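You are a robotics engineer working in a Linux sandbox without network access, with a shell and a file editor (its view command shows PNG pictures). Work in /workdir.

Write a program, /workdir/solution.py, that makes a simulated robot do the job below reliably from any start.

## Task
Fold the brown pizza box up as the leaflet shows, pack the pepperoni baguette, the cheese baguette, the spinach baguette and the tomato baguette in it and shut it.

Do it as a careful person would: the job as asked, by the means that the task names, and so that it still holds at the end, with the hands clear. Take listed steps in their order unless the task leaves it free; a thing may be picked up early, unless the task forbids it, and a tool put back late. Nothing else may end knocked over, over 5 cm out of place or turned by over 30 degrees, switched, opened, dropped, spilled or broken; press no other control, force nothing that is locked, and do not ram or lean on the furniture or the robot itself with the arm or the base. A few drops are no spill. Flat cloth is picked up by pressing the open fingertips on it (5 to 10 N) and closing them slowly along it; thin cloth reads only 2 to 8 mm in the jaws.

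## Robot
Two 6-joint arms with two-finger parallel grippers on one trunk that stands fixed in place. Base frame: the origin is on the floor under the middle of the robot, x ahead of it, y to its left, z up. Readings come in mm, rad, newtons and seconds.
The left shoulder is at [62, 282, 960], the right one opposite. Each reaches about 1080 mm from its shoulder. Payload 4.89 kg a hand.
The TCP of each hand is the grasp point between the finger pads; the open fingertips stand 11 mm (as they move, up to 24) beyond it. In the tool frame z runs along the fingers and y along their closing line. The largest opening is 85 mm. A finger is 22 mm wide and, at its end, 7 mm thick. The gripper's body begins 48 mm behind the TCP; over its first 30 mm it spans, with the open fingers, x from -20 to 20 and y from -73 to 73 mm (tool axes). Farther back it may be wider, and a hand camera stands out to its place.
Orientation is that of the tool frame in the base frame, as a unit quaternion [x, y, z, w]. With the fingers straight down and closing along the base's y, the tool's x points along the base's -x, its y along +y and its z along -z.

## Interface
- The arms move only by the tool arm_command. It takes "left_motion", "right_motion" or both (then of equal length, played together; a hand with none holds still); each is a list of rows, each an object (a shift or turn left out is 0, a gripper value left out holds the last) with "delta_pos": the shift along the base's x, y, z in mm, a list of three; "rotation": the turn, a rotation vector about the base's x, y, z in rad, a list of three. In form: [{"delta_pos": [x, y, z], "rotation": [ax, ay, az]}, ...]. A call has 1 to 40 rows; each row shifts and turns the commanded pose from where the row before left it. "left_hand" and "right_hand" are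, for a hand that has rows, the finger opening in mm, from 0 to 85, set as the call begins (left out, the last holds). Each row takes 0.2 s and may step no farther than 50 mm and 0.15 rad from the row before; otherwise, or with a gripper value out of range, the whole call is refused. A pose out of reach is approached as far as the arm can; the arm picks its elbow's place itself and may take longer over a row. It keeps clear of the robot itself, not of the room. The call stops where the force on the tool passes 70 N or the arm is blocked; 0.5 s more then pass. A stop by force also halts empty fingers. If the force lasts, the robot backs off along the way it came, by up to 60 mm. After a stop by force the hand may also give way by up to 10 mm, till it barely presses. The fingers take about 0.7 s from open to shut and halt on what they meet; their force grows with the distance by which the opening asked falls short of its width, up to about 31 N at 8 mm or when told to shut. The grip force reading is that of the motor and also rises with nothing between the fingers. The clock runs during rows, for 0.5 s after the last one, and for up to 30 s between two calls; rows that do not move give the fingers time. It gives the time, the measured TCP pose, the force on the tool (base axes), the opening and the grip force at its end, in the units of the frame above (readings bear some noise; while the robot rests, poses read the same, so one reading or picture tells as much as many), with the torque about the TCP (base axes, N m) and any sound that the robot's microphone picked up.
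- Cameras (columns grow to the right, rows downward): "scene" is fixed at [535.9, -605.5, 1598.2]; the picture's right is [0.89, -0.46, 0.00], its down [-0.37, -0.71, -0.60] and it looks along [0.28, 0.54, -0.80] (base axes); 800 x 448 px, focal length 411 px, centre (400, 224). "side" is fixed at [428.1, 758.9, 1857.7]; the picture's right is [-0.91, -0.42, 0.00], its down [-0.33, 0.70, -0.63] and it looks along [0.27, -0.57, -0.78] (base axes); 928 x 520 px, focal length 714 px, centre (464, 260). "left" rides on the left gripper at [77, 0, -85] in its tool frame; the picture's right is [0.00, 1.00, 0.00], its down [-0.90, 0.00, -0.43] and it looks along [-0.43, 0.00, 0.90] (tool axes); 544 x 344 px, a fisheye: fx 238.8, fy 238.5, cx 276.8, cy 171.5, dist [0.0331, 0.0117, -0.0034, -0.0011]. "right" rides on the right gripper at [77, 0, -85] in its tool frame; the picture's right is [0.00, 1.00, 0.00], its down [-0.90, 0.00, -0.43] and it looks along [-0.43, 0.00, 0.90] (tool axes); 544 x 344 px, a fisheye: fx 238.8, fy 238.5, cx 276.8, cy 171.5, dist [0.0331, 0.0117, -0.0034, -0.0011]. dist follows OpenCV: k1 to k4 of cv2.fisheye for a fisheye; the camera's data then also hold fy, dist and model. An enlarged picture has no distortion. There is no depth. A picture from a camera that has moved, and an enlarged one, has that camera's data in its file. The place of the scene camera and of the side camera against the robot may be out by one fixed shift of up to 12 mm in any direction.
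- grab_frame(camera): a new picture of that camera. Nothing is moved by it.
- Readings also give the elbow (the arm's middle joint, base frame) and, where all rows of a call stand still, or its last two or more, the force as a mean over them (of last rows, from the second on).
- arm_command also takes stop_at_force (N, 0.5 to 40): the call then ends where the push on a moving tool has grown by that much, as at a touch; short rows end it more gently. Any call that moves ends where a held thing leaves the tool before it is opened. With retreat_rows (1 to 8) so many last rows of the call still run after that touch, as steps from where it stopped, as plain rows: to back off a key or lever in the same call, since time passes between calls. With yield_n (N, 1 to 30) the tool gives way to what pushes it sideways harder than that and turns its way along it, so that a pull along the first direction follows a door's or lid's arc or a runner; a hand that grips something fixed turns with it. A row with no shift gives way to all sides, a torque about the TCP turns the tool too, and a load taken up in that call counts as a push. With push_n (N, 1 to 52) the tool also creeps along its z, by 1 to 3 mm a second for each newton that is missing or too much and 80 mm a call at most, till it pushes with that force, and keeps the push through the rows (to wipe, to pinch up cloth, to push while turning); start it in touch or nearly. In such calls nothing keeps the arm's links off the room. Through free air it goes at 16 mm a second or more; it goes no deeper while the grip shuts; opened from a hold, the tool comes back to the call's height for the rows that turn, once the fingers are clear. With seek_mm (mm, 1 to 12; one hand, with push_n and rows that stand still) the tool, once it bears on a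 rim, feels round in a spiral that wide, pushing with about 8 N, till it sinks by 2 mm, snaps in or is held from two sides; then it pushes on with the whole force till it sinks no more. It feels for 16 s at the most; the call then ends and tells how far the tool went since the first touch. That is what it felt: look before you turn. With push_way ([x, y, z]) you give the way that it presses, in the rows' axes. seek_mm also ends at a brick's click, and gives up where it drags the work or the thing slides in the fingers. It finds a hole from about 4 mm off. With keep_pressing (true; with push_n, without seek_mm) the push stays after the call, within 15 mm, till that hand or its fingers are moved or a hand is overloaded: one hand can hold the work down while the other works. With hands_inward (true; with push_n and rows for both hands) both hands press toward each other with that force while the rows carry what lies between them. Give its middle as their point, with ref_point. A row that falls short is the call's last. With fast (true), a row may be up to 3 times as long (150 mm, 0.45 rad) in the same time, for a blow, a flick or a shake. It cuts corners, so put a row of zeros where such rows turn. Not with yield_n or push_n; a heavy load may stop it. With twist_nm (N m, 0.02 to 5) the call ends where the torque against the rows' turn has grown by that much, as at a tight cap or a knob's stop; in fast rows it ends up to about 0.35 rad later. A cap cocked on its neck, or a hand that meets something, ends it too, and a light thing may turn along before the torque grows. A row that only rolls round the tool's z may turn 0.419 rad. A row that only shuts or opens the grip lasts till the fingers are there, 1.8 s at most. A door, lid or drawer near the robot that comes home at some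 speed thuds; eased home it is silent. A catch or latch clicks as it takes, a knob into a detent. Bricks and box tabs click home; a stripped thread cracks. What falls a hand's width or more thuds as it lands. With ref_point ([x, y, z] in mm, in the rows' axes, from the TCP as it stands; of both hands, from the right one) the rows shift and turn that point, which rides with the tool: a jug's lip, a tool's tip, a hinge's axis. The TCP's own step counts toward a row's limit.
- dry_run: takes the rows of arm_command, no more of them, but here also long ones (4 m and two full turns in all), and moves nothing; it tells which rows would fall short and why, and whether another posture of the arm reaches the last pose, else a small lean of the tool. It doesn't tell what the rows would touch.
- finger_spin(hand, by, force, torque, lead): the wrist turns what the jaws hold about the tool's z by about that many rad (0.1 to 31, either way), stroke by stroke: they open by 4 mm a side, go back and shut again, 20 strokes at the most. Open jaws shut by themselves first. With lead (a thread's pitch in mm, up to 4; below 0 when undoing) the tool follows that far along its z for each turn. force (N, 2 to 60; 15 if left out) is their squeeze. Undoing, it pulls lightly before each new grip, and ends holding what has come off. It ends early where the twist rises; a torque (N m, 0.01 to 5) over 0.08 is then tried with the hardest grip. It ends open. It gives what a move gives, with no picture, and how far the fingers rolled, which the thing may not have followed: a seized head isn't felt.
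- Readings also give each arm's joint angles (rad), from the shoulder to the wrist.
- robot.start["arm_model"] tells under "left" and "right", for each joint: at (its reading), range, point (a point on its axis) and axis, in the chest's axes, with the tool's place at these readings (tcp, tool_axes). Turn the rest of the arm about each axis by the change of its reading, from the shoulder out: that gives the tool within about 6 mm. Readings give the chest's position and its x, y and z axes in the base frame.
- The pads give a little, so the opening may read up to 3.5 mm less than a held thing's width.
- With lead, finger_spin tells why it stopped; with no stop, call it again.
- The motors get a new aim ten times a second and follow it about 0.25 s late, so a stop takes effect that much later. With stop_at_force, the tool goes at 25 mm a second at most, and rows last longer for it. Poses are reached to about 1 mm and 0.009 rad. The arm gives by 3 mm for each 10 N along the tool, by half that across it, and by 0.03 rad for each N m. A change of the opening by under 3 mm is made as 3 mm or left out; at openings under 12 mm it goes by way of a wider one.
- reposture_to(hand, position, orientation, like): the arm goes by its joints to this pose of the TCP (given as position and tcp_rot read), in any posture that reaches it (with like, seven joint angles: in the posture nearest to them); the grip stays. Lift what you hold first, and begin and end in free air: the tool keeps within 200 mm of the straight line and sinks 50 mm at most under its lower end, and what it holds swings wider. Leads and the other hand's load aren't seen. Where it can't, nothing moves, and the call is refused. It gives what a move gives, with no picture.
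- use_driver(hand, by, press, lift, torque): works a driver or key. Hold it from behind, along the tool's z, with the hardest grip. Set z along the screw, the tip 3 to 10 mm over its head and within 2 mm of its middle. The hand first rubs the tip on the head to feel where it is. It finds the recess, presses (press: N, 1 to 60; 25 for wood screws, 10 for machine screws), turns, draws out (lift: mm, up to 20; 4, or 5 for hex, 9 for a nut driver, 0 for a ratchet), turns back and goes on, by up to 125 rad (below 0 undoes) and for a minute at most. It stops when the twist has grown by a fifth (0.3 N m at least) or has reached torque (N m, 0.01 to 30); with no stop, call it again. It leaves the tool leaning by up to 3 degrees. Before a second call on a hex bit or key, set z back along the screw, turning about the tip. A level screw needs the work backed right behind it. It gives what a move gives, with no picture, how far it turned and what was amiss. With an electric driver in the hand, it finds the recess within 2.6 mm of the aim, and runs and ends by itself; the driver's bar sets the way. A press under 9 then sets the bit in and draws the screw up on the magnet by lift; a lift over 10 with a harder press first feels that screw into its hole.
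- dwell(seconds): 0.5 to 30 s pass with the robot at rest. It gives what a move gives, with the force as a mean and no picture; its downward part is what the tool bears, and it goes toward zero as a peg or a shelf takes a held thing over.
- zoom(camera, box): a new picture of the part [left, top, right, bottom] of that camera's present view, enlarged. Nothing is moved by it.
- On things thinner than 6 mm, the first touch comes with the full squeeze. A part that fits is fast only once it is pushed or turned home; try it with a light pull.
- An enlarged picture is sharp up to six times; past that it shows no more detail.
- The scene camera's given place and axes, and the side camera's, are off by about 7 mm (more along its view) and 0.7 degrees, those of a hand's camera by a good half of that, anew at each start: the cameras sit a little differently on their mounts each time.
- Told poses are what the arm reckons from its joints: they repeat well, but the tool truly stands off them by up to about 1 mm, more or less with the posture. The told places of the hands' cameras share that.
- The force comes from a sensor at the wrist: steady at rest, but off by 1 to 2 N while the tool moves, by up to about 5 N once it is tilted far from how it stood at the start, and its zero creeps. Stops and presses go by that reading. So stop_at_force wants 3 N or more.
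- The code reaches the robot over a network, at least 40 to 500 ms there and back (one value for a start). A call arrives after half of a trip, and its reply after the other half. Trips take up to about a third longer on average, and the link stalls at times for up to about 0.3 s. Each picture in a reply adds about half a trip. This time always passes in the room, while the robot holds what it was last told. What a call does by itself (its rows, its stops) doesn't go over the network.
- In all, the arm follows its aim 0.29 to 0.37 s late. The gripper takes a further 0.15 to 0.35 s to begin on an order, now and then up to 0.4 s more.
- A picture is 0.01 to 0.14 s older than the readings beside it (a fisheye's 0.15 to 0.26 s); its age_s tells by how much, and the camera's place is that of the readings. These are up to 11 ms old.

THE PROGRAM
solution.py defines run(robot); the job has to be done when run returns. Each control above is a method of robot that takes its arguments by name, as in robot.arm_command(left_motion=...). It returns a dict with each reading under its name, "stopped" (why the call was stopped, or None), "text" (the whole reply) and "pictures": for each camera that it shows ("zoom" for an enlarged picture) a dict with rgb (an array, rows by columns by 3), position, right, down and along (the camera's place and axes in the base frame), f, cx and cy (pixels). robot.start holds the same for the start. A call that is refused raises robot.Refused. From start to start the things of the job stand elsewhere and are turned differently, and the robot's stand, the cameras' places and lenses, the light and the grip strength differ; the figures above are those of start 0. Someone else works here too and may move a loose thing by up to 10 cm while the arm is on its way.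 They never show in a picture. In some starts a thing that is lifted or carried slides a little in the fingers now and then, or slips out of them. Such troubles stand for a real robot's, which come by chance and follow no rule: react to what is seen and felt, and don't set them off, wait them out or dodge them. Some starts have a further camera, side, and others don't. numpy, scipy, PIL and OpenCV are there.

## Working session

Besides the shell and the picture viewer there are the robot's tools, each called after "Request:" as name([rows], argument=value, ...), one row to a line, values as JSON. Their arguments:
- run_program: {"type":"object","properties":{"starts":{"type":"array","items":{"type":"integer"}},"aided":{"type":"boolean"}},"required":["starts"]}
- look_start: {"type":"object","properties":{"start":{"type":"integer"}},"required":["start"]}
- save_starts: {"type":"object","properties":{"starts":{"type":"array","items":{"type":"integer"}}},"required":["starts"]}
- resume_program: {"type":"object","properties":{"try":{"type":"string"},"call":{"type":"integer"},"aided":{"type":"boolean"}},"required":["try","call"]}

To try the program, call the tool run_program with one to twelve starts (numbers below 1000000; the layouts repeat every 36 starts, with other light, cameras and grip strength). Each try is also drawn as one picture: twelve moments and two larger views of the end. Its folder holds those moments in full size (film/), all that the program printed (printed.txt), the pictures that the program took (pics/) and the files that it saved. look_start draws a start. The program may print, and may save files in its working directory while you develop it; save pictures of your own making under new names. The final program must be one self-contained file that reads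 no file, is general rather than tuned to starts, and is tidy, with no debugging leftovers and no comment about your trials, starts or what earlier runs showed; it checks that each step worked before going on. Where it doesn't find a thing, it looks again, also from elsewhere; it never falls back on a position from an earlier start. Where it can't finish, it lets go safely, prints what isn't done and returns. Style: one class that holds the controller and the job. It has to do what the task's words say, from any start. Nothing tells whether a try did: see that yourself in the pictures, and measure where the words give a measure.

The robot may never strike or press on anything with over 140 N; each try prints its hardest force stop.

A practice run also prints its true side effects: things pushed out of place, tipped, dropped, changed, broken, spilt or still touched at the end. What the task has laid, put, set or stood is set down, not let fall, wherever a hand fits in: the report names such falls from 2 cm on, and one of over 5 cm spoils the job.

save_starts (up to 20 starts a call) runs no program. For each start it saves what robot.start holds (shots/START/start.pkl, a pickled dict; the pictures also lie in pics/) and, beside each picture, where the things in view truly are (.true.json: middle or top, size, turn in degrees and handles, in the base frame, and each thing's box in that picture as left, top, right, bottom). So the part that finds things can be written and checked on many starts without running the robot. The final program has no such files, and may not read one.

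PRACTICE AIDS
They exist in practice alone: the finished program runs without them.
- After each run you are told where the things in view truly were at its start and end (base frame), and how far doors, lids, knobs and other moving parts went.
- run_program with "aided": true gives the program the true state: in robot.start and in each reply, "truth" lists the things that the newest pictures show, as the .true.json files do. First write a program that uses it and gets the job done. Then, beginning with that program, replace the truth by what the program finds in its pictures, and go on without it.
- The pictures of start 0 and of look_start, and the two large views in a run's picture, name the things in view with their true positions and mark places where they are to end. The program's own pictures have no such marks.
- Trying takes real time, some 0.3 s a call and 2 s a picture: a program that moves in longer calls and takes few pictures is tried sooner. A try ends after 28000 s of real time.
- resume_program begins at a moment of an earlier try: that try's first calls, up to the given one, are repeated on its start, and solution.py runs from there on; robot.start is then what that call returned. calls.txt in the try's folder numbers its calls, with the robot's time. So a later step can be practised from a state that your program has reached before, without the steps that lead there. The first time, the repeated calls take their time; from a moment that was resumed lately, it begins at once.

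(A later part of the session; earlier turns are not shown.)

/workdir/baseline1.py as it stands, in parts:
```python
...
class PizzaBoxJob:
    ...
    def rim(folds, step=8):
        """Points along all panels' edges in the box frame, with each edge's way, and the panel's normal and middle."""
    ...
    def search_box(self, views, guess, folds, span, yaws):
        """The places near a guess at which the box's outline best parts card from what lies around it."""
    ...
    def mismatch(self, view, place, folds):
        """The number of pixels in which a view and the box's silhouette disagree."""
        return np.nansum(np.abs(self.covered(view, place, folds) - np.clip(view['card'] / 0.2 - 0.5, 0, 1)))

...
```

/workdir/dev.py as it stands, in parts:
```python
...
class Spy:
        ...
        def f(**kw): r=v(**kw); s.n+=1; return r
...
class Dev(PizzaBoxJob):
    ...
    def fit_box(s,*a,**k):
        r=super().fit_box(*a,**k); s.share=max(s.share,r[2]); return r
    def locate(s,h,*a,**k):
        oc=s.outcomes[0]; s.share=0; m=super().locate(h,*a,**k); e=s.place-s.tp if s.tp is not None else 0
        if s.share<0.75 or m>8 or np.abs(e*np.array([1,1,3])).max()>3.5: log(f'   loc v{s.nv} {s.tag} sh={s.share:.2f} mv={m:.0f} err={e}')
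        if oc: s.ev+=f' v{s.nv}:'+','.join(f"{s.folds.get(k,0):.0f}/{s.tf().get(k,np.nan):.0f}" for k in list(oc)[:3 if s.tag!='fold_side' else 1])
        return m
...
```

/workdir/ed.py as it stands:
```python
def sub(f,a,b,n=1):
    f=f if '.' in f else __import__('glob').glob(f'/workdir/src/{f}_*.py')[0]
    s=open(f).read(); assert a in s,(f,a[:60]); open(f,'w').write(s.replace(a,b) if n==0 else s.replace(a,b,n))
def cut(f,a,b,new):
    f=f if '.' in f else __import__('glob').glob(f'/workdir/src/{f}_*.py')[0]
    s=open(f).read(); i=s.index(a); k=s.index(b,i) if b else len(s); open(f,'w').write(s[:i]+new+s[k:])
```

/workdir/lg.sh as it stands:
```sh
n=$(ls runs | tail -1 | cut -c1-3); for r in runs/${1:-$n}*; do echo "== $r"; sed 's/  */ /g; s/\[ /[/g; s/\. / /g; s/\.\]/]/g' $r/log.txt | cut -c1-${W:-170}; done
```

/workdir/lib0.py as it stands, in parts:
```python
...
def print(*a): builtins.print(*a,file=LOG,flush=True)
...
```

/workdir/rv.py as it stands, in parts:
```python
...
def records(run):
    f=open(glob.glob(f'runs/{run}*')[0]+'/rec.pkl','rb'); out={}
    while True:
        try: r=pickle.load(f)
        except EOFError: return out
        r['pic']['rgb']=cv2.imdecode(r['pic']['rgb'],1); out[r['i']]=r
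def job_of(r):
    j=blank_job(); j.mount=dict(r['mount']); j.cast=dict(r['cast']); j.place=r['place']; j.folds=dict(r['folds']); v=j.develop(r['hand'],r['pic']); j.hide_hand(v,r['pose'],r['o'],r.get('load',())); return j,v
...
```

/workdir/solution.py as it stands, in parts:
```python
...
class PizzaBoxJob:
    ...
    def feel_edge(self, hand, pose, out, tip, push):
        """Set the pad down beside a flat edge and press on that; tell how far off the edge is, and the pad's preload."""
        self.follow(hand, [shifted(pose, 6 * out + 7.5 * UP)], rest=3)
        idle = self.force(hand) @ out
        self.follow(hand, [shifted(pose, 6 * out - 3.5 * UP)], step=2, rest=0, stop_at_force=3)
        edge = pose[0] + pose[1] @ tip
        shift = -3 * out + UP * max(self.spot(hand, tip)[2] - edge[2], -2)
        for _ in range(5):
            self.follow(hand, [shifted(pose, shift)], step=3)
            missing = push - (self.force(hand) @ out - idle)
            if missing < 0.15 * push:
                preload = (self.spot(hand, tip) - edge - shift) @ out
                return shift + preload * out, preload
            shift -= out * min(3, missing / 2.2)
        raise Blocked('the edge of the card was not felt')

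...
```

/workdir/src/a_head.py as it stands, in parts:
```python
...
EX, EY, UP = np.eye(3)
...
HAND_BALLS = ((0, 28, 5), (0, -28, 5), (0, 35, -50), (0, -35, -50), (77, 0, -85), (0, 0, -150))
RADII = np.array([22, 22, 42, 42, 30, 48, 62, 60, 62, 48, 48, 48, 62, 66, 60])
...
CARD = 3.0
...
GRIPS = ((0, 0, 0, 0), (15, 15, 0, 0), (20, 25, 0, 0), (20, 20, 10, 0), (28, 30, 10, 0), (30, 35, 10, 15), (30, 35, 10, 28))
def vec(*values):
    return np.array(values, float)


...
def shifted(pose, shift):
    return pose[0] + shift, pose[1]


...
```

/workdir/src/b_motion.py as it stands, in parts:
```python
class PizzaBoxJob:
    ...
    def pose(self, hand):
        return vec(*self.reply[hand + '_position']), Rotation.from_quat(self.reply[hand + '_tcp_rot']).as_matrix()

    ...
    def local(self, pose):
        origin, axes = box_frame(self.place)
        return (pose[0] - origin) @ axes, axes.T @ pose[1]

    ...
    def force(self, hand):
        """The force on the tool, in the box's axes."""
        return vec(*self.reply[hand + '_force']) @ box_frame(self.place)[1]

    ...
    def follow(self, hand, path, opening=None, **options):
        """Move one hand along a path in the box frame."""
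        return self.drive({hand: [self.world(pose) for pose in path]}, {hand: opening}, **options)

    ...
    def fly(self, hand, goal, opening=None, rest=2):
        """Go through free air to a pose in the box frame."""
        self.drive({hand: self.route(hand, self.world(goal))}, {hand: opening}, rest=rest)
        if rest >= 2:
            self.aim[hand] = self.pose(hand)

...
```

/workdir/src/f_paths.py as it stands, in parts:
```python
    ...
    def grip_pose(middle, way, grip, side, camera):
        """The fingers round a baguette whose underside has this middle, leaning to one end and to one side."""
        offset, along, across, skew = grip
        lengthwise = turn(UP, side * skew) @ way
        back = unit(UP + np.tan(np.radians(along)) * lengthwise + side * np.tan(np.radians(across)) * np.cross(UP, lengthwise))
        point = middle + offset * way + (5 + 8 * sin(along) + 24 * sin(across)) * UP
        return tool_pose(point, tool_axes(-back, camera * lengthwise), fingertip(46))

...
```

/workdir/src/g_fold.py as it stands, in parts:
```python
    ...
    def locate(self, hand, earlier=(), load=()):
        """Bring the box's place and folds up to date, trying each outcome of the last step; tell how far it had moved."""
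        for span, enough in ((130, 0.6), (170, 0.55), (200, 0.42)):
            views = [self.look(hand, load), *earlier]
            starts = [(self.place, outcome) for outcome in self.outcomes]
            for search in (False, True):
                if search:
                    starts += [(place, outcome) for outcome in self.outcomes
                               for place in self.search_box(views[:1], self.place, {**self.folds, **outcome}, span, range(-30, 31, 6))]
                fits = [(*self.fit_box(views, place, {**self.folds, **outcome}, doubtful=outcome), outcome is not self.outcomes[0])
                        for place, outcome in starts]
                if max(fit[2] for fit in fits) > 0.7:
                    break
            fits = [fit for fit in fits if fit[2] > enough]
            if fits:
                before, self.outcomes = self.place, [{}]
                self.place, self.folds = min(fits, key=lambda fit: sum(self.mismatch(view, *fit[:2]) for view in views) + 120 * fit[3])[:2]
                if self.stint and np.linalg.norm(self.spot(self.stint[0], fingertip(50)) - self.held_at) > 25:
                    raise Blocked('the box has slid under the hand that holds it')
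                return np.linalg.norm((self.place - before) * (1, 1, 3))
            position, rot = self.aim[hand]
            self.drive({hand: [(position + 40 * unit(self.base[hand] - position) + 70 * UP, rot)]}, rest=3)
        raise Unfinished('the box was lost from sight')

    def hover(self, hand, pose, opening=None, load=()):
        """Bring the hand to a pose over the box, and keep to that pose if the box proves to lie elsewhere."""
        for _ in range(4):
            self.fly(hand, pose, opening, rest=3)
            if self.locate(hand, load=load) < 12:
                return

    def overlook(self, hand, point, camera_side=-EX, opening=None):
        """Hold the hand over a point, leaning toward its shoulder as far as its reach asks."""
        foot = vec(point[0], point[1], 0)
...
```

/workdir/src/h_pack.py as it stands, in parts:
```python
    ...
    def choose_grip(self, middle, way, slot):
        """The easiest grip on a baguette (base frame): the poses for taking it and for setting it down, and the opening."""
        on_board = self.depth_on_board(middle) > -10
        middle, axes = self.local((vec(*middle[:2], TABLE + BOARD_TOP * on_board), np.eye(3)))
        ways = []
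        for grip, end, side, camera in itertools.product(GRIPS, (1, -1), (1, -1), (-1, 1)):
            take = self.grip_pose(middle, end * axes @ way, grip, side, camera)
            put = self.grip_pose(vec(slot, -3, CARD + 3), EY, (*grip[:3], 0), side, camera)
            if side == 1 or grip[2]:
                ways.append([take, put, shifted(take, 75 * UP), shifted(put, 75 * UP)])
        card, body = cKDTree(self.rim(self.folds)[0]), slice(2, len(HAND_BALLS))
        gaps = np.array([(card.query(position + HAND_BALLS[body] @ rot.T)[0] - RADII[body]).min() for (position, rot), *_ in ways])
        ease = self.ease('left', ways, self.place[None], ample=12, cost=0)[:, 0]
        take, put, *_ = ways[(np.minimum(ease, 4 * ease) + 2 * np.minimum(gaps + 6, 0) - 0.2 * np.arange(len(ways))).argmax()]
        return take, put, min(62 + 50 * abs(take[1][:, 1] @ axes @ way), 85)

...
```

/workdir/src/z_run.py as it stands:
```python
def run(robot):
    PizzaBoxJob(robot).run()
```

```bash
cd /workdir && cat dev.py | sed -n 1,67p; W=260 sh lg.sh 094_start47 | grep -n "pack_one\|plan" | tail -12; W=200 sh lg.sh 094_start33 | head -12; sed -n '410,420p' runs/094_start47/calls.txt | cut -c1-300
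```

```text
import pickle, time, traceback, base64
np.set_printoptions(precision=1,suppress=True,linewidth=250)
LOG=open('log.txt','w')
def log(*a): print(*a,file=LOG,flush=True)
NAMES={'right side':('side',-1),'left side':('side',1),'right front ear':('ear',-1,1),'left front ear':('ear',1,1),'right back ear':('ear',-1,-1),'left back ear':('ear',1,-1),
 'front wall':'front','wall top':'top','inner wall':'inner','back wall':'back','lid':'lid','lid flap':'flap','right lid wing':('wing',-1),'left lid wing':('wing',1)}
def short(k): return k if isinstance(k,str) else k[0][0]+''.join('+' if v>0 else '-' for v in k[1:])
def true_place(T):
    L={'right side':(-119,0),'left side':(119,0),'back wall':(0,-86.5),'front wall':(0,86.5)}; P=[(0,0)];Q=[T['brown pizza box']['centre'][:2]]
    for k,v in L.items():
        if k in T: P.append(v); Q.append(T[k]['pivot'][:2])
    if len(P)<3: return np.array([*Q[0],(T['brown pizza box']['yaw'])%360-180])
    P=np.array(P,float);Q=np.array(Q,float); p=P-P.mean(0); q=Q-Q.mean(0)
    a=np.arctan2((p[:,0]*q[:,1]-p[:,1]*q[:,0]).sum(),(p*q).sum()); B=np.array([[np.cos(a),-np.sin(a)],[np.sin(a),np.cos(a)]])
    return np.array([*(Q.mean(0)-B@P.mean(0)),np.degrees(a)])
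class Spy:
    def __init__(s,r): s._r=r; s.n=0
    def __getattr__(s,k):
        v=getattr(s._r,k)
        if k in ('start','Refused'): return v
        def f(**kw): r=v(**kw); s.n+=1; return r
        return f
KEEP=('fixed','cast','mount','place','folds','edge','board','obstacles')
class Dev(PizzaBoxJob):
    def __init__(s,robot):
        super().__init__(Spy(robot)); s.T={}; s.live={}; s.rec=open('rec.pkl','wb'); s.nv=0; s.tp=None; s.tag=''; s.states={}; s.share=0; s.ev=''
    def truth(s,r):
        s.live={t['name'].replace('brown pizza box ',''):t for t in r.get('truth') or [] if isinstance(t,dict)}; s.T.update(s.live)
        if 'brown pizza box' in s.live: s.tp=true_place(s.live)
    def tf(s): return {v:s.T[k]['now'] for k,v in NAMES.items() if k in s.T}
    def ang(s): return ' '.join(f'{short(k)}={v:.0f}' for k,v in s.tf().items() if abs(v)>0.6)
    def note(s,r):
        super().note(r); s.truth(r)
        for l in r['text'].split('\n'):
            if 'heard' in l: log('   ',s.robot.n,l[:50])
            if 'out of reach' in l: log('   ',s.robot.n+CALL0,s.tag,l[:5],l[l.find('(row'):][:110],'m',[int(s.margin(h,s.pose(h)[0][None],s.pose(h)[1][None],s.balls(OTHER[h],*s.pose(OTHER[h]))[None])[0]) for h in HANDS] if s.room is not None else '')
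        if r.get('stopped') and 'held thing' in r['stopped']: s.ev+=' H'
        elif r.get('stopped') and 'change' not in r['stopped']: log('   ',s.robot.n,r['stopped'][:90])
        if VERBOSE and s.place is not None and (VERBOSE is True or s.tag in VERBOSE): log('  .',s.robot.n,*[f"{h[0]} {s.spot(h,fingertip(s.opening(h)))} F{s.force(h)} o{s.opening(h)}" for h in VH],' '.join(f'{short(k)}={v:.0f}' for k,v in s.tf().items() if short(k) in VA),s.edgept())
    def edgept(s):
        if 'inner' not in VA: return ''
        t=s.tf(); al=np.cumsum([t[k] for k in ('front','top','inner')]); L=vec(53,6.7,50.3); return vec(86.5+L@cos(al),1.5+L@sin(al))
    def look(s,h,load=()):
        r=s.robot.grab_frame(camera=h); s.truth(r); p=r['pictures'][h]; s.nv+=1
        pickle.dump(dict(i=s.nv,call=s.robot.n,tag=s.tag,hand=h,pic=dict(p,rgb=cv2.imencode('.png',p['rgb'])[1]),place=s.place,folds=dict(s.folds),mount=dict(s.mount),cast=dict(s.cast),tp=s.tp,tf=s.tf(),T=dict(s.T),pose=s.pose(h),o=s.opening(h),load=load),s.rec); s.rec.flush()
        v=s.develop(h,p); s.hide_hand(v,s.pose(h),s.opening(h),load); return v
    def fit_box(s,*a,**k):
        r=super().fit_box(*a,**k); s.share=max(s.share,r[2]); return r
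    def locate(s,h,*a,**k):
        oc=s.outcomes[0]; s.share=0; m=super().locate(h,*a,**k); e=s.place-s.tp if s.tp is not None else 0
        if s.share<0.75 or m>8 or np.abs(e*np.array([1,1,3])).max()>3.5: log(f'   loc v{s.nv} {s.tag} sh={s.share:.2f} mv={m:.0f} err={e}')
        if oc: s.ev+=f' v{s.nv}:'+','.join(f"{s.folds.get(k,0):.0f}/{s.tf().get(k,np.nan):.0f}" for k in list(oc)[:3 if s.tag!='fold_side' else 1])
        return m
    def feel_edge(s,*a):
        r=super().feel_edge(*a); s.ev+=f' edge{r[0]} pre={r[1]:.1f}'; return r
    def choose_place(s,st,c,ch,b):
        t=time.time(); g=super().choose_place(st,c,ch,b); m=s.comfort(st,g[None]).max()
        if (g!=s.place).any() or m<25: log(f'  plan {s.place}->{g} v={g[:2]@s.edge[0][:2]-s.edge[1]:.0f} m={m:.0f}',[int(s.ease(h,w,g[None]).max()) for h,w in ch],f'{time.time()-t:.1f}s')
        return g
    def bag(s):
        o,B=box_frame(s.tp if s.tp is not None else s.place); r=[]
        for k,t in s.T.items():
            if k.endswith('baguette'):
                p=(np.array(t['centre'])-o)@B
                if np.abs(p[:2]).max()<140: r.append(f"{k[:3]}{p.round()} {(t['yaw']-s.place[2])%180-90:.0f}"+(f" tilt{t['tilt']:.0f}" if t.get('tilt',0)>2 else ''))
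        return ' '.join(r)
    def choose_grip(s,m,w,slot):
29: plan [733 -206.9 -29 ]->[733 -206.9 -29 ] v=149 m=20 [] 0.4s
34: plan [733.8 -207 -28.7]->[733.8 -82 -14.7] v=150 m=25 [25] 0.3s
35: 320 pack_onepe ok H la=0,0 la=-2,0 lean=0 o=62 m=3 pep e=-0,-0,1 seen=0.86 
36: loc v68 pack_one sh=0.69 mv=1 err=[-2.9 -0.2 0.3]
37: 356 pack_onech ok la=2,-0 la=-4,0 lean=0 o=62 m=3 che e=1,1,0 seen=1.00 
38: loc v74 pack_one sh=0.74 mv=2 err=[-4.1 0.1 0.7]
39: loc v75 pack_one sh=0.84 mv=2 err=[-3.5 0.9 -0.1]
40: 378 pack_onesp ok la=-0,-2 la=-2,2 lean=0 o=62 m=3 spi e=-0,-0,-1 seen=1.00 
41: 414 pack_one left (row 9: joint 3 at its end (1 is at the shoulder); short by 0.0 mm and 0.0 rad) m [0, 25]
42: 400 pack_oneto FAIL la=-0,-2 away[0.9 0.4 0 ] drag[118.8 298.7 20 ][0.9 0.4 0 ] lean=0 o=62 m=3 tom e=-0,1,1 seen=-1.00 pep[-84 -2 12] -1 che[78 -5 12] 1 spi[-38 -5 12] -1 s-=90 s+=90 e-+=90 e++=90 e--=87 e+-=86 front=90 top=80 inner=99 back=39 lid=9 flap=55 
43: loc v83 pack_one sh=0.70 mv=2 err=[-3.8 0.2 0.6]
44: 415 pack_oneto ok la=2,-4 la=-4,-0 lean=0 o=62 m=3 tom e=1,1,-2 seen=0.90 
== runs/094_start33
0 survey done t=14 err [0 -1.2 0.2] [699.6 -185.6 20.7]
 12 view_blank ok 
12 calibrate_hands done t=51 err [-1.3 0.3 0 ]
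 fold_side-1 BLOCKED the edge of the card was not felt 
 53 fold_side-1 ok edge[2.7 0 -0.4] pre=4.4 v19:86/87 
 plan [704.4 -181.2 21.2]->[679.4 -206.2 14.2] v=148 m=25 [] 1.3s
 90 fold_side1 ok edge[-0.1 0 -0.7] pre=4.1 v24:88/86 
26 fold_sides done t=254 err [-1.2 0.4 0.1]
 105 fold_earri1-1 ok v26:80/86 
 113 fold_earri-1-1 ok v28:80/88 
 130 fold_earle-11 ok v31:80/80 
410 920.4 s arm_command
411 920.4 s grab_frame
412 922.3 s arm_command
413 925.6 s arm_command
414 928.0 s arm_command
415 929.5 s arm_command
416 934.4 s arm_command
417 934.5 s grab_frame
418 940.4 s arm_command
419 940.5 s grab_frame
420 942.2 s arm_command
```

```bash
cd /workdir && cat off.py rv.py; W=260 sh lg.sh 094_start28 | sed -n '/fold_lid done/,$p' | cut -c1-200 | head -12; python rv.py 094_start28 3 544 65 66 67
```

```text
import pickle,glob,time,sys,numpy as np,os
np.set_printoptions(precision=2,suppress=True,linewidth=200)
def load(parts=None):
    fs=sorted(glob.glob('src/[b-y]_*.py')); src=open('src/a_head.py').read()
    if not any('b_' in f for f in fs): src+='class PizzaBoxJob:\n'
    src+=''.join(open(f).read() for f in fs); g={}; exec(compile(src,'sol','exec'),g); return g
G=load(); globals().update({k:v for k,v in G.items() if not k.startswith('__')})
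def blank_job():
    j=PizzaBoxJob.__new__(PizzaBoxJob); j.cast={}; j.mount={h:np.zeros(7) for h in HANDS}; j.folds={}; j.fixed=set(); j.base={'left':vec(60,420,960),'right':vec(60,-420,960)}; return j
def true_place(T):
    L={'right side':(-119,0),'left side':(119,0),'back wall':(0,-86.5),'front wall':(0,86.5)}; P=[(0,0)];Q=[T['brown pizza box']['centre'][:2]]
    for k,v in L.items():
        if k in T: P.append(v); Q.append(T[k]['pivot'][:2])
    if 'lid' in T and abs(T.get('back wall',{'now':9})['now'])<2: P.append((0,-139.7)); Q.append(T['lid']['pivot'][:2])
    if len(P)<3: return np.array([*Q[0],(T['brown pizza box']['yaw'])%360-180])
    P=np.array(P,float);Q=np.array(Q,float); p=P-P.mean(0); q=Q-Q.mean(0)
    a=np.arctan2((p[:,0]*q[:,1]-p[:,1]*q[:,0]).sum(),(p*q).sum()); B=np.array([[np.cos(a),-np.sin(a)],[np.sin(a),np.cos(a)]])
    return np.array([*(Q.mean(0)-B@P.mean(0)),np.degrees(a)])
"""rv.py run cols width v1 v2 ... : views with believed (red) and true (green) outlines"""
from off import *
import cv2
def records(run):
    f=open(glob.glob(f'runs/{run}*')[0]+'/rec.pkl','rb'); out={}
    while True:
        try: r=pickle.load(f)
        except EOFError: return out
        r['pic']['rgb']=cv2.imdecode(r['pic']['rgb'],1); out[r['i']]=r
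def job_of(r):
    j=blank_job(); j.mount=dict(r['mount']); j.cast=dict(r['cast']); j.place=r['place']; j.folds=dict(r['folds']); v=j.develop(r['hand'],r['pic']); j.hide_hand(v,r['pose'],r['o'],r.get('load',())); return j,v
def draw(im,j,v,place,folds,col):
    cam=j.camera(v); o,B=box_frame(place); _,p,_=j.silhouette(folds,(cam['position']-o)@B)
    for q in project(cam,o+p@B.T): cv2.circle(im,(int(q[0]),int(q[1])),1,col,-1)
if __name__=='__main__':
    R=records(sys.argv[1]); cols,w=int(sys.argv[2]),int(sys.argv[3]); tiles=[]
    for a in sys.argv[4:]:
        r=R[int(a.rstrip('c'))]; j,v=job_of(r); im=r['pic']['rgb'][:,:,::-1].copy()
        if a.endswith('c'): im=cv2.cvtColor((np.nan_to_num(np.clip(v['card'],0,1),nan=0.3)*255).astype(np.uint8),cv2.COLOR_GRAY2BGR)
        cv2.drawContours(im,cv2.findContours(v['hidden'].astype(np.uint8),1,2)[0],-1,(255,255,0),1)
        if r['place'] is not None: draw(im,j,v,r['place'],r['folds'],(0,0,255))
        if r['tp'] is not None: draw(im,j,v,r['tp'],r['tf'],(0,255,0))
        cv2.putText(im,f"v{a} {r['tag']}",(4,18),0,0.6,(0,255,255),2); tiles.append(cv2.resize(im,(w,w*344//544),interpolation=cv2.INTER_AREA))
    while len(tiles)%cols: tiles.append(tiles[0]*0)
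    cv2.imwrite('v/a.png',np.vstack([np.hstack(tiles[i:i+cols]) for i in range(0,len(tiles),cols)]))
203 fold_lid done t=756 err [-1.3 0.6 0.5]
 plan [714.3 -184.6 -28.8]->[689.3 -134.6 -28.8] v=155 m=25 [25] 0.4s
 loc v60 pack_one sh=0.71 mv=2 err=[1.1 -1 -0.1]
 312 pack_onepe ok H la=-2,-2 la=0,0 lean=22 o=62 m=3 pep e=-3,0,-1 seen=0.95 
 loc v66 pack_one sh=0.66 mv=53 err=[-26.9 -46.9 -1 ]
 loc v67 pack_one sh=0.82 mv=53 err=[-1.1 -0.6 -0 ]
 loc v69 pack_one sh=0.72 mv=2 err=[-2.6 -0.5 0.3]
 349 pack_onech ok la=0,-2 la=0,0 lean=0 o=62 m=3 che e=-1,-0,1 seen=0.93 
 377 pack_onesp ok la=0,0 la=-6,15 lean=0 o=62 m=3 spi e=-1,1,0 seen=0.98 
 loc v81 pack_one sh=0.65 mv=5 err=[-2.4 0.7 0.3]
 399 pack_oneto ok la=-0,2 la=-5,19 lean=0 o=62 m=3 tom e=-1,1,-1 seen=0.85 
312 pack done t=1007 err [1 -2.2 0.2]
```

View /workdir/v/a.png

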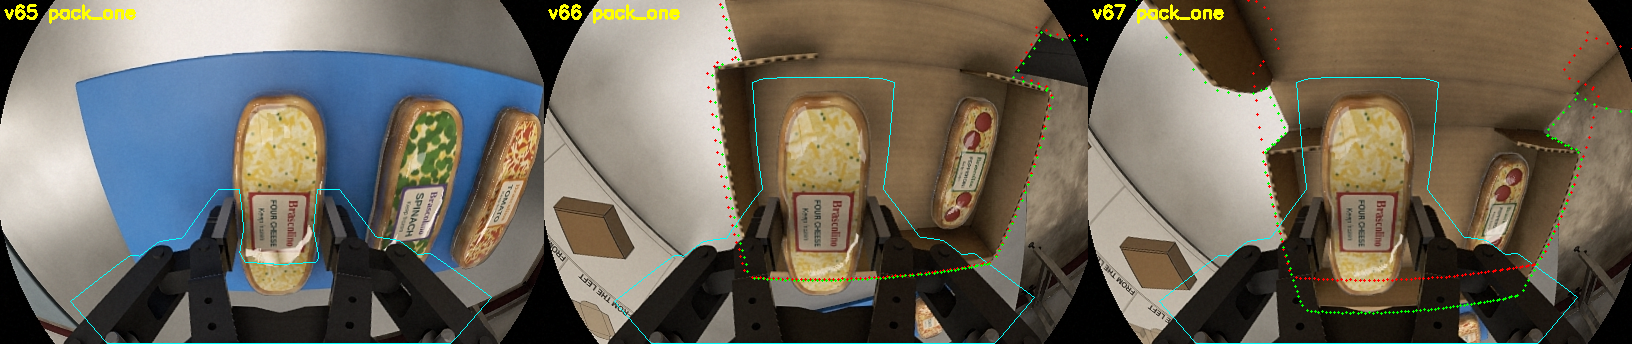

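```bash
cd /workdir && cat > t25.py <<'EOF'
"""loaded views: candidate fits. t25.py runs"""
from rv import *
from multiprocessing import Pool
def one(run):
    out=[]
    for i,r in records(run).items():
        if not len(r.get('load',())): continue
        j,v=job_of(r); j.fixed={k for k in j.folds if k in ('front','top','inner') or k[0] in ('side','ear')}
        starts=[j.place]+j.search_box([v],j.place,j.folds,130,range(-30,31,6))
        fits=[j.fit_box([v],p,j.folds) for p in starts]
        rows=[(f[2],j.mismatch(v,*f[:2]),f[0]-r['tp']) for f in fits]
        wrong=[x for x in rows[1:] if np.abs(x[2]*(1,1,3)).max()>12 and x[0]>0.5]
        if wrong or np.abs(rows[0][2]).max()>6: out.append(f"{run} v{i} own {rows[0][0]:.2f} {rows[0][1]:.0f} {rows[0][2].round()} | "+' | '.join(f'{a:.2f} {b:.0f} {c.round()}' for a,b,c in wrong))
    return out
if __name__=='__main__':
    runs=[os.path.basename(p) for a in sys.argv[1:] for p in sorted(glob.glob(f'runs/{a}*'))]
    for o in Pool(4).map(one,runs):
        for l in o: print(l)
EOF
nproc; time python t25.py 094 086
```

```text
2
094_start28 v66 own 0.60 6514 [-1.  0. -0.] | 0.66 8828 [-27. -47.  -1.]
094_start28 v67 own 0.00 14331 [-36. -74.   4.] | 
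094_start28 v68 own 0.57 6717 [-2.  0.  0.] | 0.56 9281 [-27. -48.  -1.]
094_start35 v80 own 0.90 10508 [ 1.  3. -0.] | 0.58 13437 [ -8. -43.  -1.]
094_start41 v78 own 0.63 11450 [-3.  0.  0.] | 0.51 15242 [-25. -50.   1.]
094_start48 v66 own 1.00 5247 [ 0.  0. -1.] | 0.57 9399 [-25. -58.   0.]
094_start52 v62 own 0.76 8119 [-6. -1.  1.] | 
086_start14 v79 own 0.71 9978 [ 3. -0. -1.] | 0.53 12879 [ -9. -16.   0.]
086_start17 v66 own 0.78 6539 [-2. -7. -0.] | 
086_start24 v68 own 1.00 4948 [-0. -1.  0.] | 0.69 7186 [-23. -50.  -0.]
real	1m8.464s
user	2m13.777s
sys	0m0.814s
```

```bash
cd /workdir && python - <<'EOF'
from ed import *
sub('g','''            fits = [fit for fit in fits if fit[2] > enough]
            if fits:
                before, self.outcomes = self.place, [{}]
''','''            if max(fit[2] for fit in fits) > enough:
                before, self.outcomes, fits = self.place, [{}], [fit for fit in fits if fit[2] > enough - 0.15]
''') if 0 else None
import glob
for f in glob.glob('src/*.py'):
    if 'def locate' in open(f).read(): F=f
print(F)
sub(F,'''            fits = [fit for fit in fits if fit[2] > enough]
            if fits:
                before, self.outcomes = self.place, [{}]
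''','''            if max(fit[2] for fit in fits) > enough:
                before, self.outcomes, fits = self.place, [{}], [fit for fit in fits if fit[2] > enough - 0.15]
''')
sub(F,'''            if self.locate(hand, load=load) < 12:
                return
''','''            if self.locate(hand, load=load) < 12:
                break
        if np.linalg.norm(self.local(self.aim[hand])[0] - pose[0]) > 20:
            self.fly(hand, pose)
''')
sub('h','''                ways.append([take, put, shifted(take, 75 * UP), shifted(put, 75 * UP)])
''','''                ways.append([take, put, shifted(take, 75 * UP), shifted(put, 75 * UP)])
''')
EOF
cat t23.py; cat build.py
```

```text
src/g_fold.py
from rv import *
import types
for run in sys.argv[1:]:
    R=records(run); st=list(pickle.load(open(glob.glob(f'runs/{run}*')[0]+'/states.pkl','rb')).values())[-1][1]; out=[]
    for i,r in R.items():
        if r['tag']=='pack_one' and r['o']>80 and 90<r['pose'][0][2]-TABLE<125 and np.linalg.norm(r['pose'][0][:2]-r['place'][:2])>120:
            j,v=job_of(r); j.edge=st['edge']; j.board=st['board']; j.obstacles=st['obstacles']; j.map_room()
            B={k:t for k,t in r['T'].items() if k.endswith('baguette')}; k=min(B,key=lambda k:np.linalg.norm(B[k]['centre'][:2]-r['pose'][0][:2])); t=B[k]
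            slot={n:s for n,s,_ in PACKING}[k.split()[0]]
            t0=time.time(); take,put,o=j.choose_grip(np.array(t['centre']),vec(cos(t['yaw']),sin(t['yaw']),0),slot); w=j.world(take)[1]
            if np.abs(w[:,2]-r["pose"][1][:,2]).max()>0.1: out.append(f"{k[:3]} {r['pose'][1][:,2]}{r['pose'][1][:,0]}->{w[:,2]}{w[:,0]} m={j.ease('left',[[take,put]],j.place[None]).max():.0f} {time.time()-t0:.1f}s")
    print(run,*out,sep='\n  ')
"""build.py [final] | [last=stage] [first=stage] [from=RUN:state] [v=tag,tag] [vh=left] [va=front,top] [custom=file]"""
import sys,glob,pickle,base64
a=dict(x.split('=',1) if '=' in x else (x,1) for x in sys.argv[1:])
src=''.join(open(f).read() for f in sorted(glob.glob('src/[a-y]_*.py')))
if 'final' in a: src+=open('src/z_run.py').read()
else:
    st='';c0=0
    if 'from' in a:
        r,n=a['from'].split(':'); d=glob.glob(f'runs/{r}*')[0]; c0,s=pickle.load(open(d+'/states.pkl','rb'))[n]; st=base64.b64encode(pickle.dumps(s)).decode(); print('resume',d,c0)
        a.setdefault('first',n)
    src+=f"FIRST={a.get('first')!r}; LAST={a.get('last')!r}; STATE={st!r}; CALL0={c0}; VERBOSE={a['v'].split(',') if 'v' in a else None!r}; VH={a.get('vh','left,right').split(',')!r}; VA={a.get('va','').split(',')!r}; EXTRA=('baguettes','packed'); CUSTOM={open(a['custom']).read() if 'custom' in a else ''!r}\n"+open('dev.py').read()
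compile(src,'s','exec'); open('solution.py','w').write(src); print(len(src.split('\n')),'lines')
```

```bash
cd /workdir && python - <<'EOF'
from ed import *
cut('h','''        ways = []
        for grip, end, side, camera''','''        return take, put, min(62''','''        grips = [(self.grip_pose(middle, end * axes @ way, grip, side, camera),
                  self.grip_pose(vec(slot, -3, CARD + 3), EY, (*grip[:3], 0), side, camera))
                 for grip, end, side, camera in itertools.product(GRIPS, (1, -1), (1, -1), (-1, 1)) if side == 1 or grip[2]]
        card, body = cKDTree(self.rim(self.folds)[0]), slice(2, len(HAND_BALLS))
        gaps = np.array([(card.query(position + HAND_BALLS[body] @ rot.T)[0] - RADII[body]).min() for (position, rot), _ in grips])
        ways = [[shifted(pose, lift * UP) for pose in poses for lift in (15, 75)] for poses in grips]
        ease = self.ease('left', ways, self.place[None], ample=12, cost=0)[:, 0]
        take, put = grips[(np.minimum(ease, 4 * ease) + 2 * np.minimum(gaps + 6, 0) - 0.2 * np.arange(len(ways))).argmax()]
''')
EOF
python t23.py $(cd runs; ls -d 094* 086* 076*) 2>&1 | cut -c1-170 | grep -B1 "^  " | grep -v '^--'
```

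```text
076_start4
  pep [ 0.1  -0.24 -0.97][ 0.34 -0.9   0.26]->[ 0.14 -0.4  -0.91][ 0.31 -0.85  0.42] m=3 0.1s
086_start20
  pep [ 0.47  0.35 -0.81][0.44 0.7  0.56]->[ 0.03 -0.58 -0.81][-0.25 -0.79  0.56] m=3 0.1s
  pep [ 0.47  0.35 -0.81][0.44 0.7  0.56]->[ 0.03 -0.58 -0.81][-0.25 -0.79  0.56] m=3 0.1s
  pep [ 0.52  0.27 -0.81][0.55 0.62 0.56]->[ 0.03 -0.58 -0.81][-0.25 -0.79  0.56] m=3 0.1s
086_start21
  pep [-0.06 -0.42 -0.91][-0.15 -0.9   0.42]->[ 0.11 -0.36 -0.93][-0.21 -0.92  0.33] m=3 0.1s
086_start25
  spi [-0.03 -0.26 -0.97][-0.1  -0.96  0.26]->[ 0.2   0.32 -0.93][0.04 0.94 0.33] m=3 0.1s
  tom [ 0.23 -0.54 -0.81][ 0.03 -0.83  0.56]->[ 0.33 -0.48 -0.81][ 0.19 -0.81  0.56] m=3 0.1s
094_start28
  pep [-0.04 -0.42 -0.91][-0.1  -0.9   0.42]->[ 0.13 -0.35 -0.93][-0.14 -0.93  0.33] m=3 0.1s
094_start32
  spi [-0. -0. -1.][ 0.93 -0.36 -0.  ]->[ 0.24 -0.1  -0.97][ 0.9  -0.36  0.26] m=3 0.1s
094_start47
  tom [-0.  0. -1.][ 0.05 -1.   -0.  ]->[ 0.01 -0.26 -0.97][ 0.03 -0.97  0.26] m=3 0.1s
```

```bash
cd /workdir && python build.py last=fold_sides v=fold_side vh=right,left va=s-
```

```text
1619 lines
```

Request:
run_program(starts=[33,24], aided=true)

```text
start 33: the program ran to its end; ended at 210 s after 85 calls; force stops 0; side effects: snack box is still touched; picture: runs/095_start33/film.png
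truly, at the start (base frame, mm): brown pizza box middle [700.0, -184.0, 741.0], turned -160.0 degrees; pepperoni baguette middle [740.0, 93.0, 757.0], turned 24.0 degrees; brown pizza box inside top [700.0, -186.0, 743.0], turned -160.0 degrees; cheese baguette middle [711.0, 167.0, 757.0], turned 19.0 degrees; spinach baguette middle [681.0, 241.0, 757.0], turned 23.0 degrees; tomato baguette middle [651.0, 316.0, 757.0], turned 21.0 degrees; brown pizza box right front ear middle [524.0, -130.0, 741.0], turned to -0.0 degrees (shut 90.0, open 0.0); brown pizza box right side middle [563.0, -235.0, 741.0], turned to 0.0 degrees (shut 90.0, open 0.0); brown pizza box front wall middle [660.0, -78.0, 741.0], turned to -0.0 degrees (shut 90.0, open 0.0); baguette board middle [696.0, 204.0, 744.0], turned 22.0 degrees; brown pizza box wall top middle [650.0, -50.0, 741.0], turned to -0.0 degrees (shut 90.0, open 0.0); brown pizza box right back ear middle [603.0, -341.0, 741.0], turned to 0.0 degrees (shut 90.0, open 0.0); brown pizza box inner wall middle [639.0, -23.0, 741.0], turned to -0.0 degrees (shut 90.0, open 0.0); brown pizza box back wall middle [739.0, -291.0, 741.0], turned to -0.0 degrees (shut 90.0, open 0.0); brown pizza box right lid wing middle [651.0, -442.0, 741.0], turned to 0.0 degrees (shut 90.0, open 0.0); brown pizza box left front ear middle [797.0, -28.0, 741.0], turned to -0.0 degrees (shut 90.0, open 0.0)
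truly, at the end (base frame, mm): brown pizza box middle [676.0, -209.0, 741.0], turned -166.0 degrees; pepperoni baguette middle [740.0, 93.0, 757.0], turned 24.0 degrees; brown pizza box inside top [677.0, -211.0, 743.0], turned -166.0 degrees; cheese baguette middle [711.0, 167.0, 757.0], turned 19.0 degrees; spinach baguette middle [681.0, 241.0, 757.0], turned 23.0 degrees; tomato baguette middle [651.0, 316.0, 757.0], turned 21.0 degrees; brown pizza box front wall middle [649.0, -99.0, 742.0], turned to 0.0 degrees (shut 90.0, open 0.0); brown pizza box wall top middle [642.0, -70.0, 742.0], turned to -0.0 degrees (shut 90.0, open 0.0); brown pizza box inner wall middle [634.0, -42.0, 742.0], turned to -0.0 degrees (shut 90.0, open 0.0); brown pizza box left side middle [793.0, -180.0, 768.0], turned to 86.3 degrees (shut 90.0, open 0.0); brown pizza box right side middle [559.0, -238.0, 768.0], turned to 86.8 degrees (shut 90.0, open 0.0); brown pizza box left front ear middle [772.0, -70.0, 768.0], turned to -11.7 degrees (shut 90.0, open 0.0); brown pizza box right front ear middle [526.0, -131.0, 768.0], turned to -12.7 degrees (shut 90.0, open 0.0); brown pizza box left back ear middle [826.0, -287.0, 768.0], turned to -11.7 degrees (shut 90.0, open 0.0); brown pizza box back wall middle [703.0, -319.0, 742.0], turned to 0.0 degrees (shut 90.0, open 0.0); brown pizza box right back ear middle [580.0, -348.0, 768.0], turned to -12.7 degrees (shut 90.0, open 0.0)
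truly, parts that move: brown pizza box right front ear turns from 90 (shut) to 0 (open) degrees: -0 at the start, -27.9 to -0 on the way, -12.7 at the end; brown pizza box right side turns from 90 (shut) to 0 (open) degrees: 0 at the start, 0 to 146.6 on the way, 86.8 at the end; brown pizza box front wall turns from 90 (shut) to 0 (open) degrees: -0 at the start, -0 to 0.2 on the way, 0 at the end; brown pizza box wall top turns from 90 (shut) to 0 (open) degrees: -0 at the start, -0 to -0 on the way, -0 at the end; brown pizza box right back ear turns from 90 (shut) to 0 (open) degrees: 0 at the start, -27.9 to 0 on the way, -12.7 at the end; brown pizza box inner wall turns from 90 (shut) to 0 (open) degrees: -0 at the start, -0 to -0 on the way, -0 at the end; brown pizza box back wall turns from 90 (shut) to 0 (open) degrees: -0 at the start, -0.4 to -0 on the way, 0 at the end; brown pizza box right lid wing turns from 90 (shut) to 0 (open) degrees: 0 at the start, 0 to 0 on the way, 0 at the end
The box is folded, packed and shut.

start 24: the program ran to its end; ended at 188 s after 83 calls; force stops 0; side effects: snack box is still touched; picture: runs/095_start24/film.png
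truly, at the start (base frame, mm): brown pizza box middle [751.0, -117.0, 741.0], turned -176.0 degrees; pepperoni baguette middle [733.0, 378.0, 757.0], turned -156.0 degrees; brown pizza box inside top [751.0, -119.0, 743.0], turned -176.0 degrees; cheese baguette middle [764.0, 304.0, 757.0], turned -161.0 degrees; spinach baguette middle [794.0, 230.0, 757.0], turned -157.0 degrees; tomato baguette middle [824.0, 156.0, 757.0], turned -159.0 degrees; brown pizza box right side middle [605.0, -127.0, 741.0], turned to 0.0 degrees (shut 90.0, open 0.0); brown pizza box right front ear middle [598.0, -14.0, 741.0], turned to -0.0 degrees (shut 90.0, open 0.0); brown pizza box right back ear middle [613.0, -239.0, 741.0], turned to 0.0 degrees (shut 90.0, open 0.0); baguette board middle [779.0, 267.0, 744.0], turned -158.0 degrees; brown pizza box front wall middle [743.0, -4.0, 741.0], turned to -0.0 degrees (shut 90.0, open 0.0); brown pizza box wall top middle [741.0, 26.0, 741.0], turned to -0.0 degrees (shut 90.0, open 0.0); brown pizza box back wall middle [758.0, -230.0, 741.0], turned to -0.0 degrees (shut 90.0, open 0.0); brown pizza box inner wall middle [739.0, 55.0, 741.0], turned to -0.0 degrees (shut 90.0, open 0.0); brown pizza box right lid wing middle [631.0, -350.0, 741.0], turned to 0.0 degrees (shut 90.0, open 0.0); brown pizza box lid middle [765.0, -338.0, 741.0], turned to 0.0 degrees (shut 90.0, open 0.0)
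truly, at the end (base frame, mm): brown pizza box middle [754.0, -144.0, 741.0], turned -176.0 degrees; pepperoni baguette middle [733.0, 378.0, 757.0], turned -156.0 degrees; brown pizza box inside top [754.0, -145.0, 743.0], turned -176.0 degrees; cheese baguette middle [764.0, 304.0, 757.0], turned -161.0 degrees; spinach baguette middle [794.0, 230.0, 757.0], turned -157.0 degrees; tomato baguette middle [824.0, 156.0, 757.0], turned -159.0 degrees; brown pizza box front wall middle [746.0, -31.0, 742.0], turned to 0.0 degrees (shut 90.0, open 0.0); brown pizza box wall top middle [744.0, -1.0, 742.0], turned to -0.0 degrees (shut 90.0, open 0.0); brown pizza box inner wall middle [742.0, 29.0, 742.0], turned to -0.0 degrees (shut 90.0, open 0.0); brown pizza box left side middle [874.0, -135.0, 768.0], turned to 85.8 degrees (shut 90.0, open 0.0); brown pizza box left front ear middle [872.0, -23.0, 768.0], turned to -10.8 degrees (shut 90.0, open 0.0); brown pizza box right side middle [633.0, -152.0, 768.0], turned to 86.2 degrees (shut 90.0, open 0.0); brown pizza box right front ear middle [619.0, -40.0, 768.0], turned to -11.7 degrees (shut 90.0, open 0.0); brown pizza box left back ear middle [887.0, -247.0, 768.0], turned to -10.8 degrees (shut 90.0, open 0.0); brown pizza box back wall middle [761.0, -257.0, 742.0], turned to 0.0 degrees (shut 90.0, open 0.0); brown pizza box right back ear middle [635.0, -264.0, 768.0], turned to -11.7 degrees (shut 90.0, open 0.0)
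truly, parts that move: brown pizza box right side turns from 90 (shut) to 0 (open) degrees: 0 at the start, 0 to 145.9 on the way, 86.2 at the end; brown pizza box right front ear turns from 90 (shut) to 0 (open) degrees: -0 at the start, -26.9 to -0 on the way, -11.7 at the end; brown pizza box right back ear turns from 90 (shut) to 0 (open) degrees: 0 at the start, -26.8 to 0 on the way, -11.7 at the end; brown pizza box front wall turns from 90 (shut) to 0 (open) degrees: -0 at the start, -0 to -0 on the way, 0 at the end; brown pizza box wall top turns from 90 (shut) to 0 (open) degrees: -0 at the start, -0 to -0 on the way, -0 at the end; brown pizza box back wall turns from 90 (shut) to 0 (open) degrees: -0 at the start, -0.1 to -0 on the way, 0 at the end; brown pizza box inner wall turns from 90 (shut) to 0 (open) degrees: -0 at the start, -0 to -0 on the way, -0 at the end; brown pizza box right lid wing turns from 90 (shut) to 0 (open) degrees: 0 at the start, 0 to 0 on the way, 0 at the end
The box is folded, packed and shut.
```

```bash
cd /workdir && W=150 sh lg.sh 095_start33 | head -22; W=150 sh lg.sh 095_start24 | head -16;  sed -n '31,55p' runs/094_start33/calls.txt | tr '\n' ';' | sed 's/ s arm_command//g'
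```

```text
== runs/095_start33
0 survey done t=14 err [0 -1.2 0.2] [699.6 -185.6 20.7]
 12 view_blank ok 
12 calibrate_hands done t=51 err [-1.4 0.3 0.1]
  33 r [-134.8 -18.3 113.9] F[-0.6 0.9 -0.4] o85.2 l [0.6 50.4 9 ] F[-3.5 6.3 39.2] o51.6 s-=0 
  35 r [-135 -20.5 10.2] F[-0.5 0.3 0.4] o85.2 l [1.3 48.1 9 ] F[-3.4 6.2 39.1] o51.6 s-=0 
  36 r [-134.7 -20.4 2.2] F[-1.2 0 0.3] o85.2 l [1.3 48.1 9 ] F[-3.5 6.2 39.5] o51.6 s-=0 
  37 r [-127.9 -19.9 1.9] F[-3.8 -0.6 0.6] o85.2 l [1.3 48.1 9 ] F[-3.3 6.3 39 ] o51.6 s-=0 
  38 r [-127.5 -19.9 1.7] F[-10.8 -0 0.2] o85.7 l [1.4 48 9.1] F[-2.7 5.8 38.8] o51.6 s-=0 
  39 r [-126.3 -20.1 1.8] F[-12.4 -2.5 1 ] o85.7 l [1.9 48.2 8.9] F[-1 6.9 38.9] o51.1 s-=0 
  40 r [-125.4 -20.4 1.8] F[-12.7 -2.8 1.2] o85.7 l [2.3 48.3 8.9] F[-0.9 7.8 39.9] o51.6 s-=0 
  41 r [-118.1 -20.4 27.5] F[-11.2 -2.5 1.3] o85.7 l [2.3 48.3 8.9] F[-0.9 7.7 39.8] o51.6 s-=29 
  42 r [-129.7 -19.7 2.1] F[-0.7 1.2 1.6] o85.2 l [2.3 48.3 8.9] F[-1.1 7.4 40.3] o51.6 s-=9 
  43 r [-74.1 -20 43.6] F[-4.8 1.3 2.5] o85.2 l [2.9 48.2 8.8] F[-0.1 7.3 39.8] o51.6 s-=89 
  44 r [-38.4 -20 26.3] F[-8.5 2.3 11.5] o85.7 l [2.8 48.2 8.8] F[0 7.2 39.4] o51.6 s-=145 
  45 r [-37.5 -19.9 25.7] F[-5.8 1.7 9.8] o85.7 l [2.8 48 8.8] F[-0.1 6.8 39.4] o51.6 s-=147 
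  46 r [-103.6 -20 37.8] F[-0.6 0 0.1] o85.2 l [2.9 48.1 8.8] F[-0 7.3 39.9] o52.1 s-=87 
  47 r [-102.9 -19.8 118.7] F[-0.7 0.3 -0.3] o85.2 l [2.9 47.9 8.7] F[0 6.8 39 ] o51.6 s-=87 
  48 r [-60.8 -19.6 143 ] F[-0.9 0.4 0.2] o85.2 l [2.9 47.9 8.7] F[-0.9 6.7 39.6] o51.6 s-=87 
 32 fold_side-1 ok edge[4.1 0 -0.2] pre=4.5 v17:86/87 
 plan [702.2 -182.6 20.8]->[677.2 -207.6 13.8] v=146 m=25 [] 1.3s
  71 r [136.8 -20.5 113.4] F[-1.2 0.3 0.4] o85.2 l [1 49.3 9 ] F[-3.2 7.1 40.7] o52.1 s-=87 
== runs/095_start24
0 survey done t=13 err [-1.6 -5.1 1 ] [749.1 -122.1 4.8]
 12 view_blank ok 
12 calibrate_hands done t=46 err [-0.3 -1.2 -0.2]
  33 r [-136.1 -19.6 114.1] F[-0 -0.1 -0.2] o85.1 l [1.2 50.3 9.3] F[-6.7 2.8 39.8] o52.1 s-=0 
  35 r [-135.1 -20.1 9.1] F[0 0.2 0.3] o85.1 l [2.3 49.4 9.3] F[-6.3 2.9 39.8] o52.1 s-=0 
  36 r [-134.4 -20.3 0.3] F[-0.4 0.9 1 ] o85.1 l [2.3 49.4 9.3] F[-6.5 3 39.4] o52.1 s-=0 
  37 r [-129.1 -20.3 0.5] F[-8.1 -0.8 2.9] o85.5 l [2.4 49.4 9.3] F[-6 2.6 39.4] o52.1 s-=0 
  38 r [-129 -20.3 0.5] F[-16.3 -2.4 2.6] o85.5 l [2.4 49.4 9.3] F[-5.5 2.8 39 ] o52.1 s-=0 
  39 r [-120.7 -20.2 25 ] F[-9.7 -2.9 -0.4] o85.5 l [3.6 49.5 9.2] F[-2.6 0.1 39.1] o51.7 s-=25 
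  40 r [-133.5 -20.2 0.8] F[0.4 0.7 0.3] o85.1 l [3.6 49.5 9.2] F[-3 -0.1 39.9] o51.7 s-=6 
  41 r [-77.6 -19.4 41.2] F[-3.3 -0.2 1.6] o85.1 l [4 49.6 9.1] F[-2.5 2.6 38.5] o52.4 s-=84 
  42 r [-42.2 -19.3 25.5] F[-5.9 -0 13.1] o85.5 l [4 49.6 9.1] F[-2.2 2.6 38.2] o52.4 s-=144 
  43 r [-41.2 -19.5 24.3] F[-3.2 0.3 11.2] o85.5 l [4 49.5 9.1] F[-2.3 2.1 38.2] o52.4 s-=146 
  44 r [-107 -19.8 36.5] F[0.1 -0.1 0 ] o85.1 l [4.1 49.5 9.1] F[-2.5 2.8 38.7] o52.4 s-=86 
  45 r [-106.6 -19.9 119.3] F[0.3 -0 -0.2] o85.1 l [4.1 49.5 9.1] F[-2.4 2 38.3] o52.4 s-=86 
31 60.6;32 63.3;33 70.5;34 70.6 s grab_frame;35 72.8;36 74.8;37 76.8;38 78.4;39 79.8;40 81.2;41 82.6;42 84.7;43 85.9;44 87.1;45 88.5;46 89.5;47 96.5;48 98.1;49 98.3 s grab_frame;50 100.2;51 103.2;52 104.8;53 106.8;54 114.0;55 114.1 s grab_frame;
```

```bash
cd /workdir && python - <<'EOF'
from ed import *
sub('g','''        for _ in range(5):
            self.follow(hand, [shifted(pose, shift)], step=3)
            missing = push - (self.force(hand) @ out - idle)
            if missing < 0.15 * push:
''','''        for slack in (0.15, 0.15, 0.15, 0.22, 0.3):
            self.follow(hand, [shifted(pose, shift)], step=3)
            missing = push - (self.force(hand) @ out - idle)
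            if missing < slack * push:
''')
EOF
python build.py final; for n in 100 120 130 140 150; do echo $n $(awk -v n=$n 'length>n' solution.py | wc -l); done; awk 'length>120{print FILENAME": "FNR": "$0}' src/a_head.py src/b_motion.py src/c_vision.py src/d_scene.py src/e_plan.py | sed 's/src\///; s/_[a-z]*\.py//; s/:  */: /2' | cut -c1-60 | head -80; python -c "import black" ; python -c "import autopep8"; python -c "import yapf"; python -c "import pycodestyle"
```

```text
1496 lines
100 257
120 86
130 38
140 6
150 1
a: 47: [(x * _x, y) for x, y in ((114.6, -145), (130, -151.5
a: 48: PANELS['tab', _x] = ('inner', (0, 196.5), (0, 1), [(x
a: 51: [(x * _x, y * _y) for x, y in ((122.5, 83.2), (170, 8
a: 53: LOCKED = {'front': 89.5, 'top': 81, 'inner': 99, ('si
a: 63: GRIPS = ((0, 0, 0, 0), (15, 15, 0, 0), (20, 25, 0, 0)
a: 135: return [np.array([(*corner, 0) for corner in PANELS[
b: 7: self.base = {hand: np.add(robot.start['chest position'
b: 68: self.note(self.robot.arm_command(**{hand + '_motion':
b: 84: paths = {hand: [pose for pose, _ in track[done:max(le
b: 105: heading = np.arctan2(out[..., 1], out[..., 0]) + SID
b: 119: position, fingers = start[0] + share * (goal[0] - st
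c: 30: [(16, pad - 2, tip - 36), (14, pad + 26, tip - 42), (
c: 34: points = np.concatenate([np.linspace(a, b, 6) for a, 
c: 47: rows += [(a + (b - a) * (k + 0.5) / count, unit(b - a
c: 72: free = np.isinf(self.crossings(folds, eye, points + 2
c: 101: return ((pixels - match['target']) * match['across']
c: 113: sway = np.array([self.rim({**folds, name: folds.get(
c: 118: return np.concatenate([np.sign(misfits) * reach / 3 
c: 137: inside, outside = (sample(view['card'], cam, shifts[
c: 163: return np.concatenate([0.3 * self.misfit(m, x[:3], 0
c: 165: x = least_squares(errors, np.concatenate([self.place
d: 14: slopes = np.array([np.gradient(cv2.GaussianBlur(self.
d: 23: totals = np.convolve(totals, [1, 2, 3, 3, 2, 1], 'sam
d: 57: sound = (np.linalg.norm(back - marks, axis=2)[:, 0] <
d: 64: """How much each point of a level grid looks like a b
d: 73: food, blueness = (sample(np.where(view['hidden'], np.
d: 92: return np.hypot(np.maximum(np.abs(points @ way) - 46,
d: 112: if green > -0.06 and np.abs(middle - around).max() <
e: 30: return np.stack([position + rot @ spot for spot in HA
e: 33: """How far poses stay from the ends of the arm's reac
e: 36: limits = [1.5 * (REACH - stretch), stretch - 180, np.
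e: 39: squares = (balls ** 2).sum(2)[:, :, None] + (others *
e: 53: """The least margin for each way (a list of poses) an
e: 55: margins = [np.min([self.margin(hand, *self.placed(pos
e: 65: return np.array([np.min([own] + [self.ease(OTHER[hold
e: 85: rim = np.maximum(np.vstack([self.rim(self.folds, 40)[Traceback (most recent call last):
  File "<string>", line 1, in <module>
    import black
ModuleNotFoundError: No module named 'black'
Traceback (most recent call last):
  File "<string>", line 1, in <module>
    import autopep8
ModuleNotFoundError: No module named 'autopep8'
Traceback (most recent call last):
  File "<string>", line 1, in <module>
    import yapf
ModuleNotFoundError: No module named 'yapf'
Traceback (most recent call last):
  File "<string>", line 1, in <module>
    import pycodestyle
ModuleNotFoundError: No module named 'pycodestyle'
```

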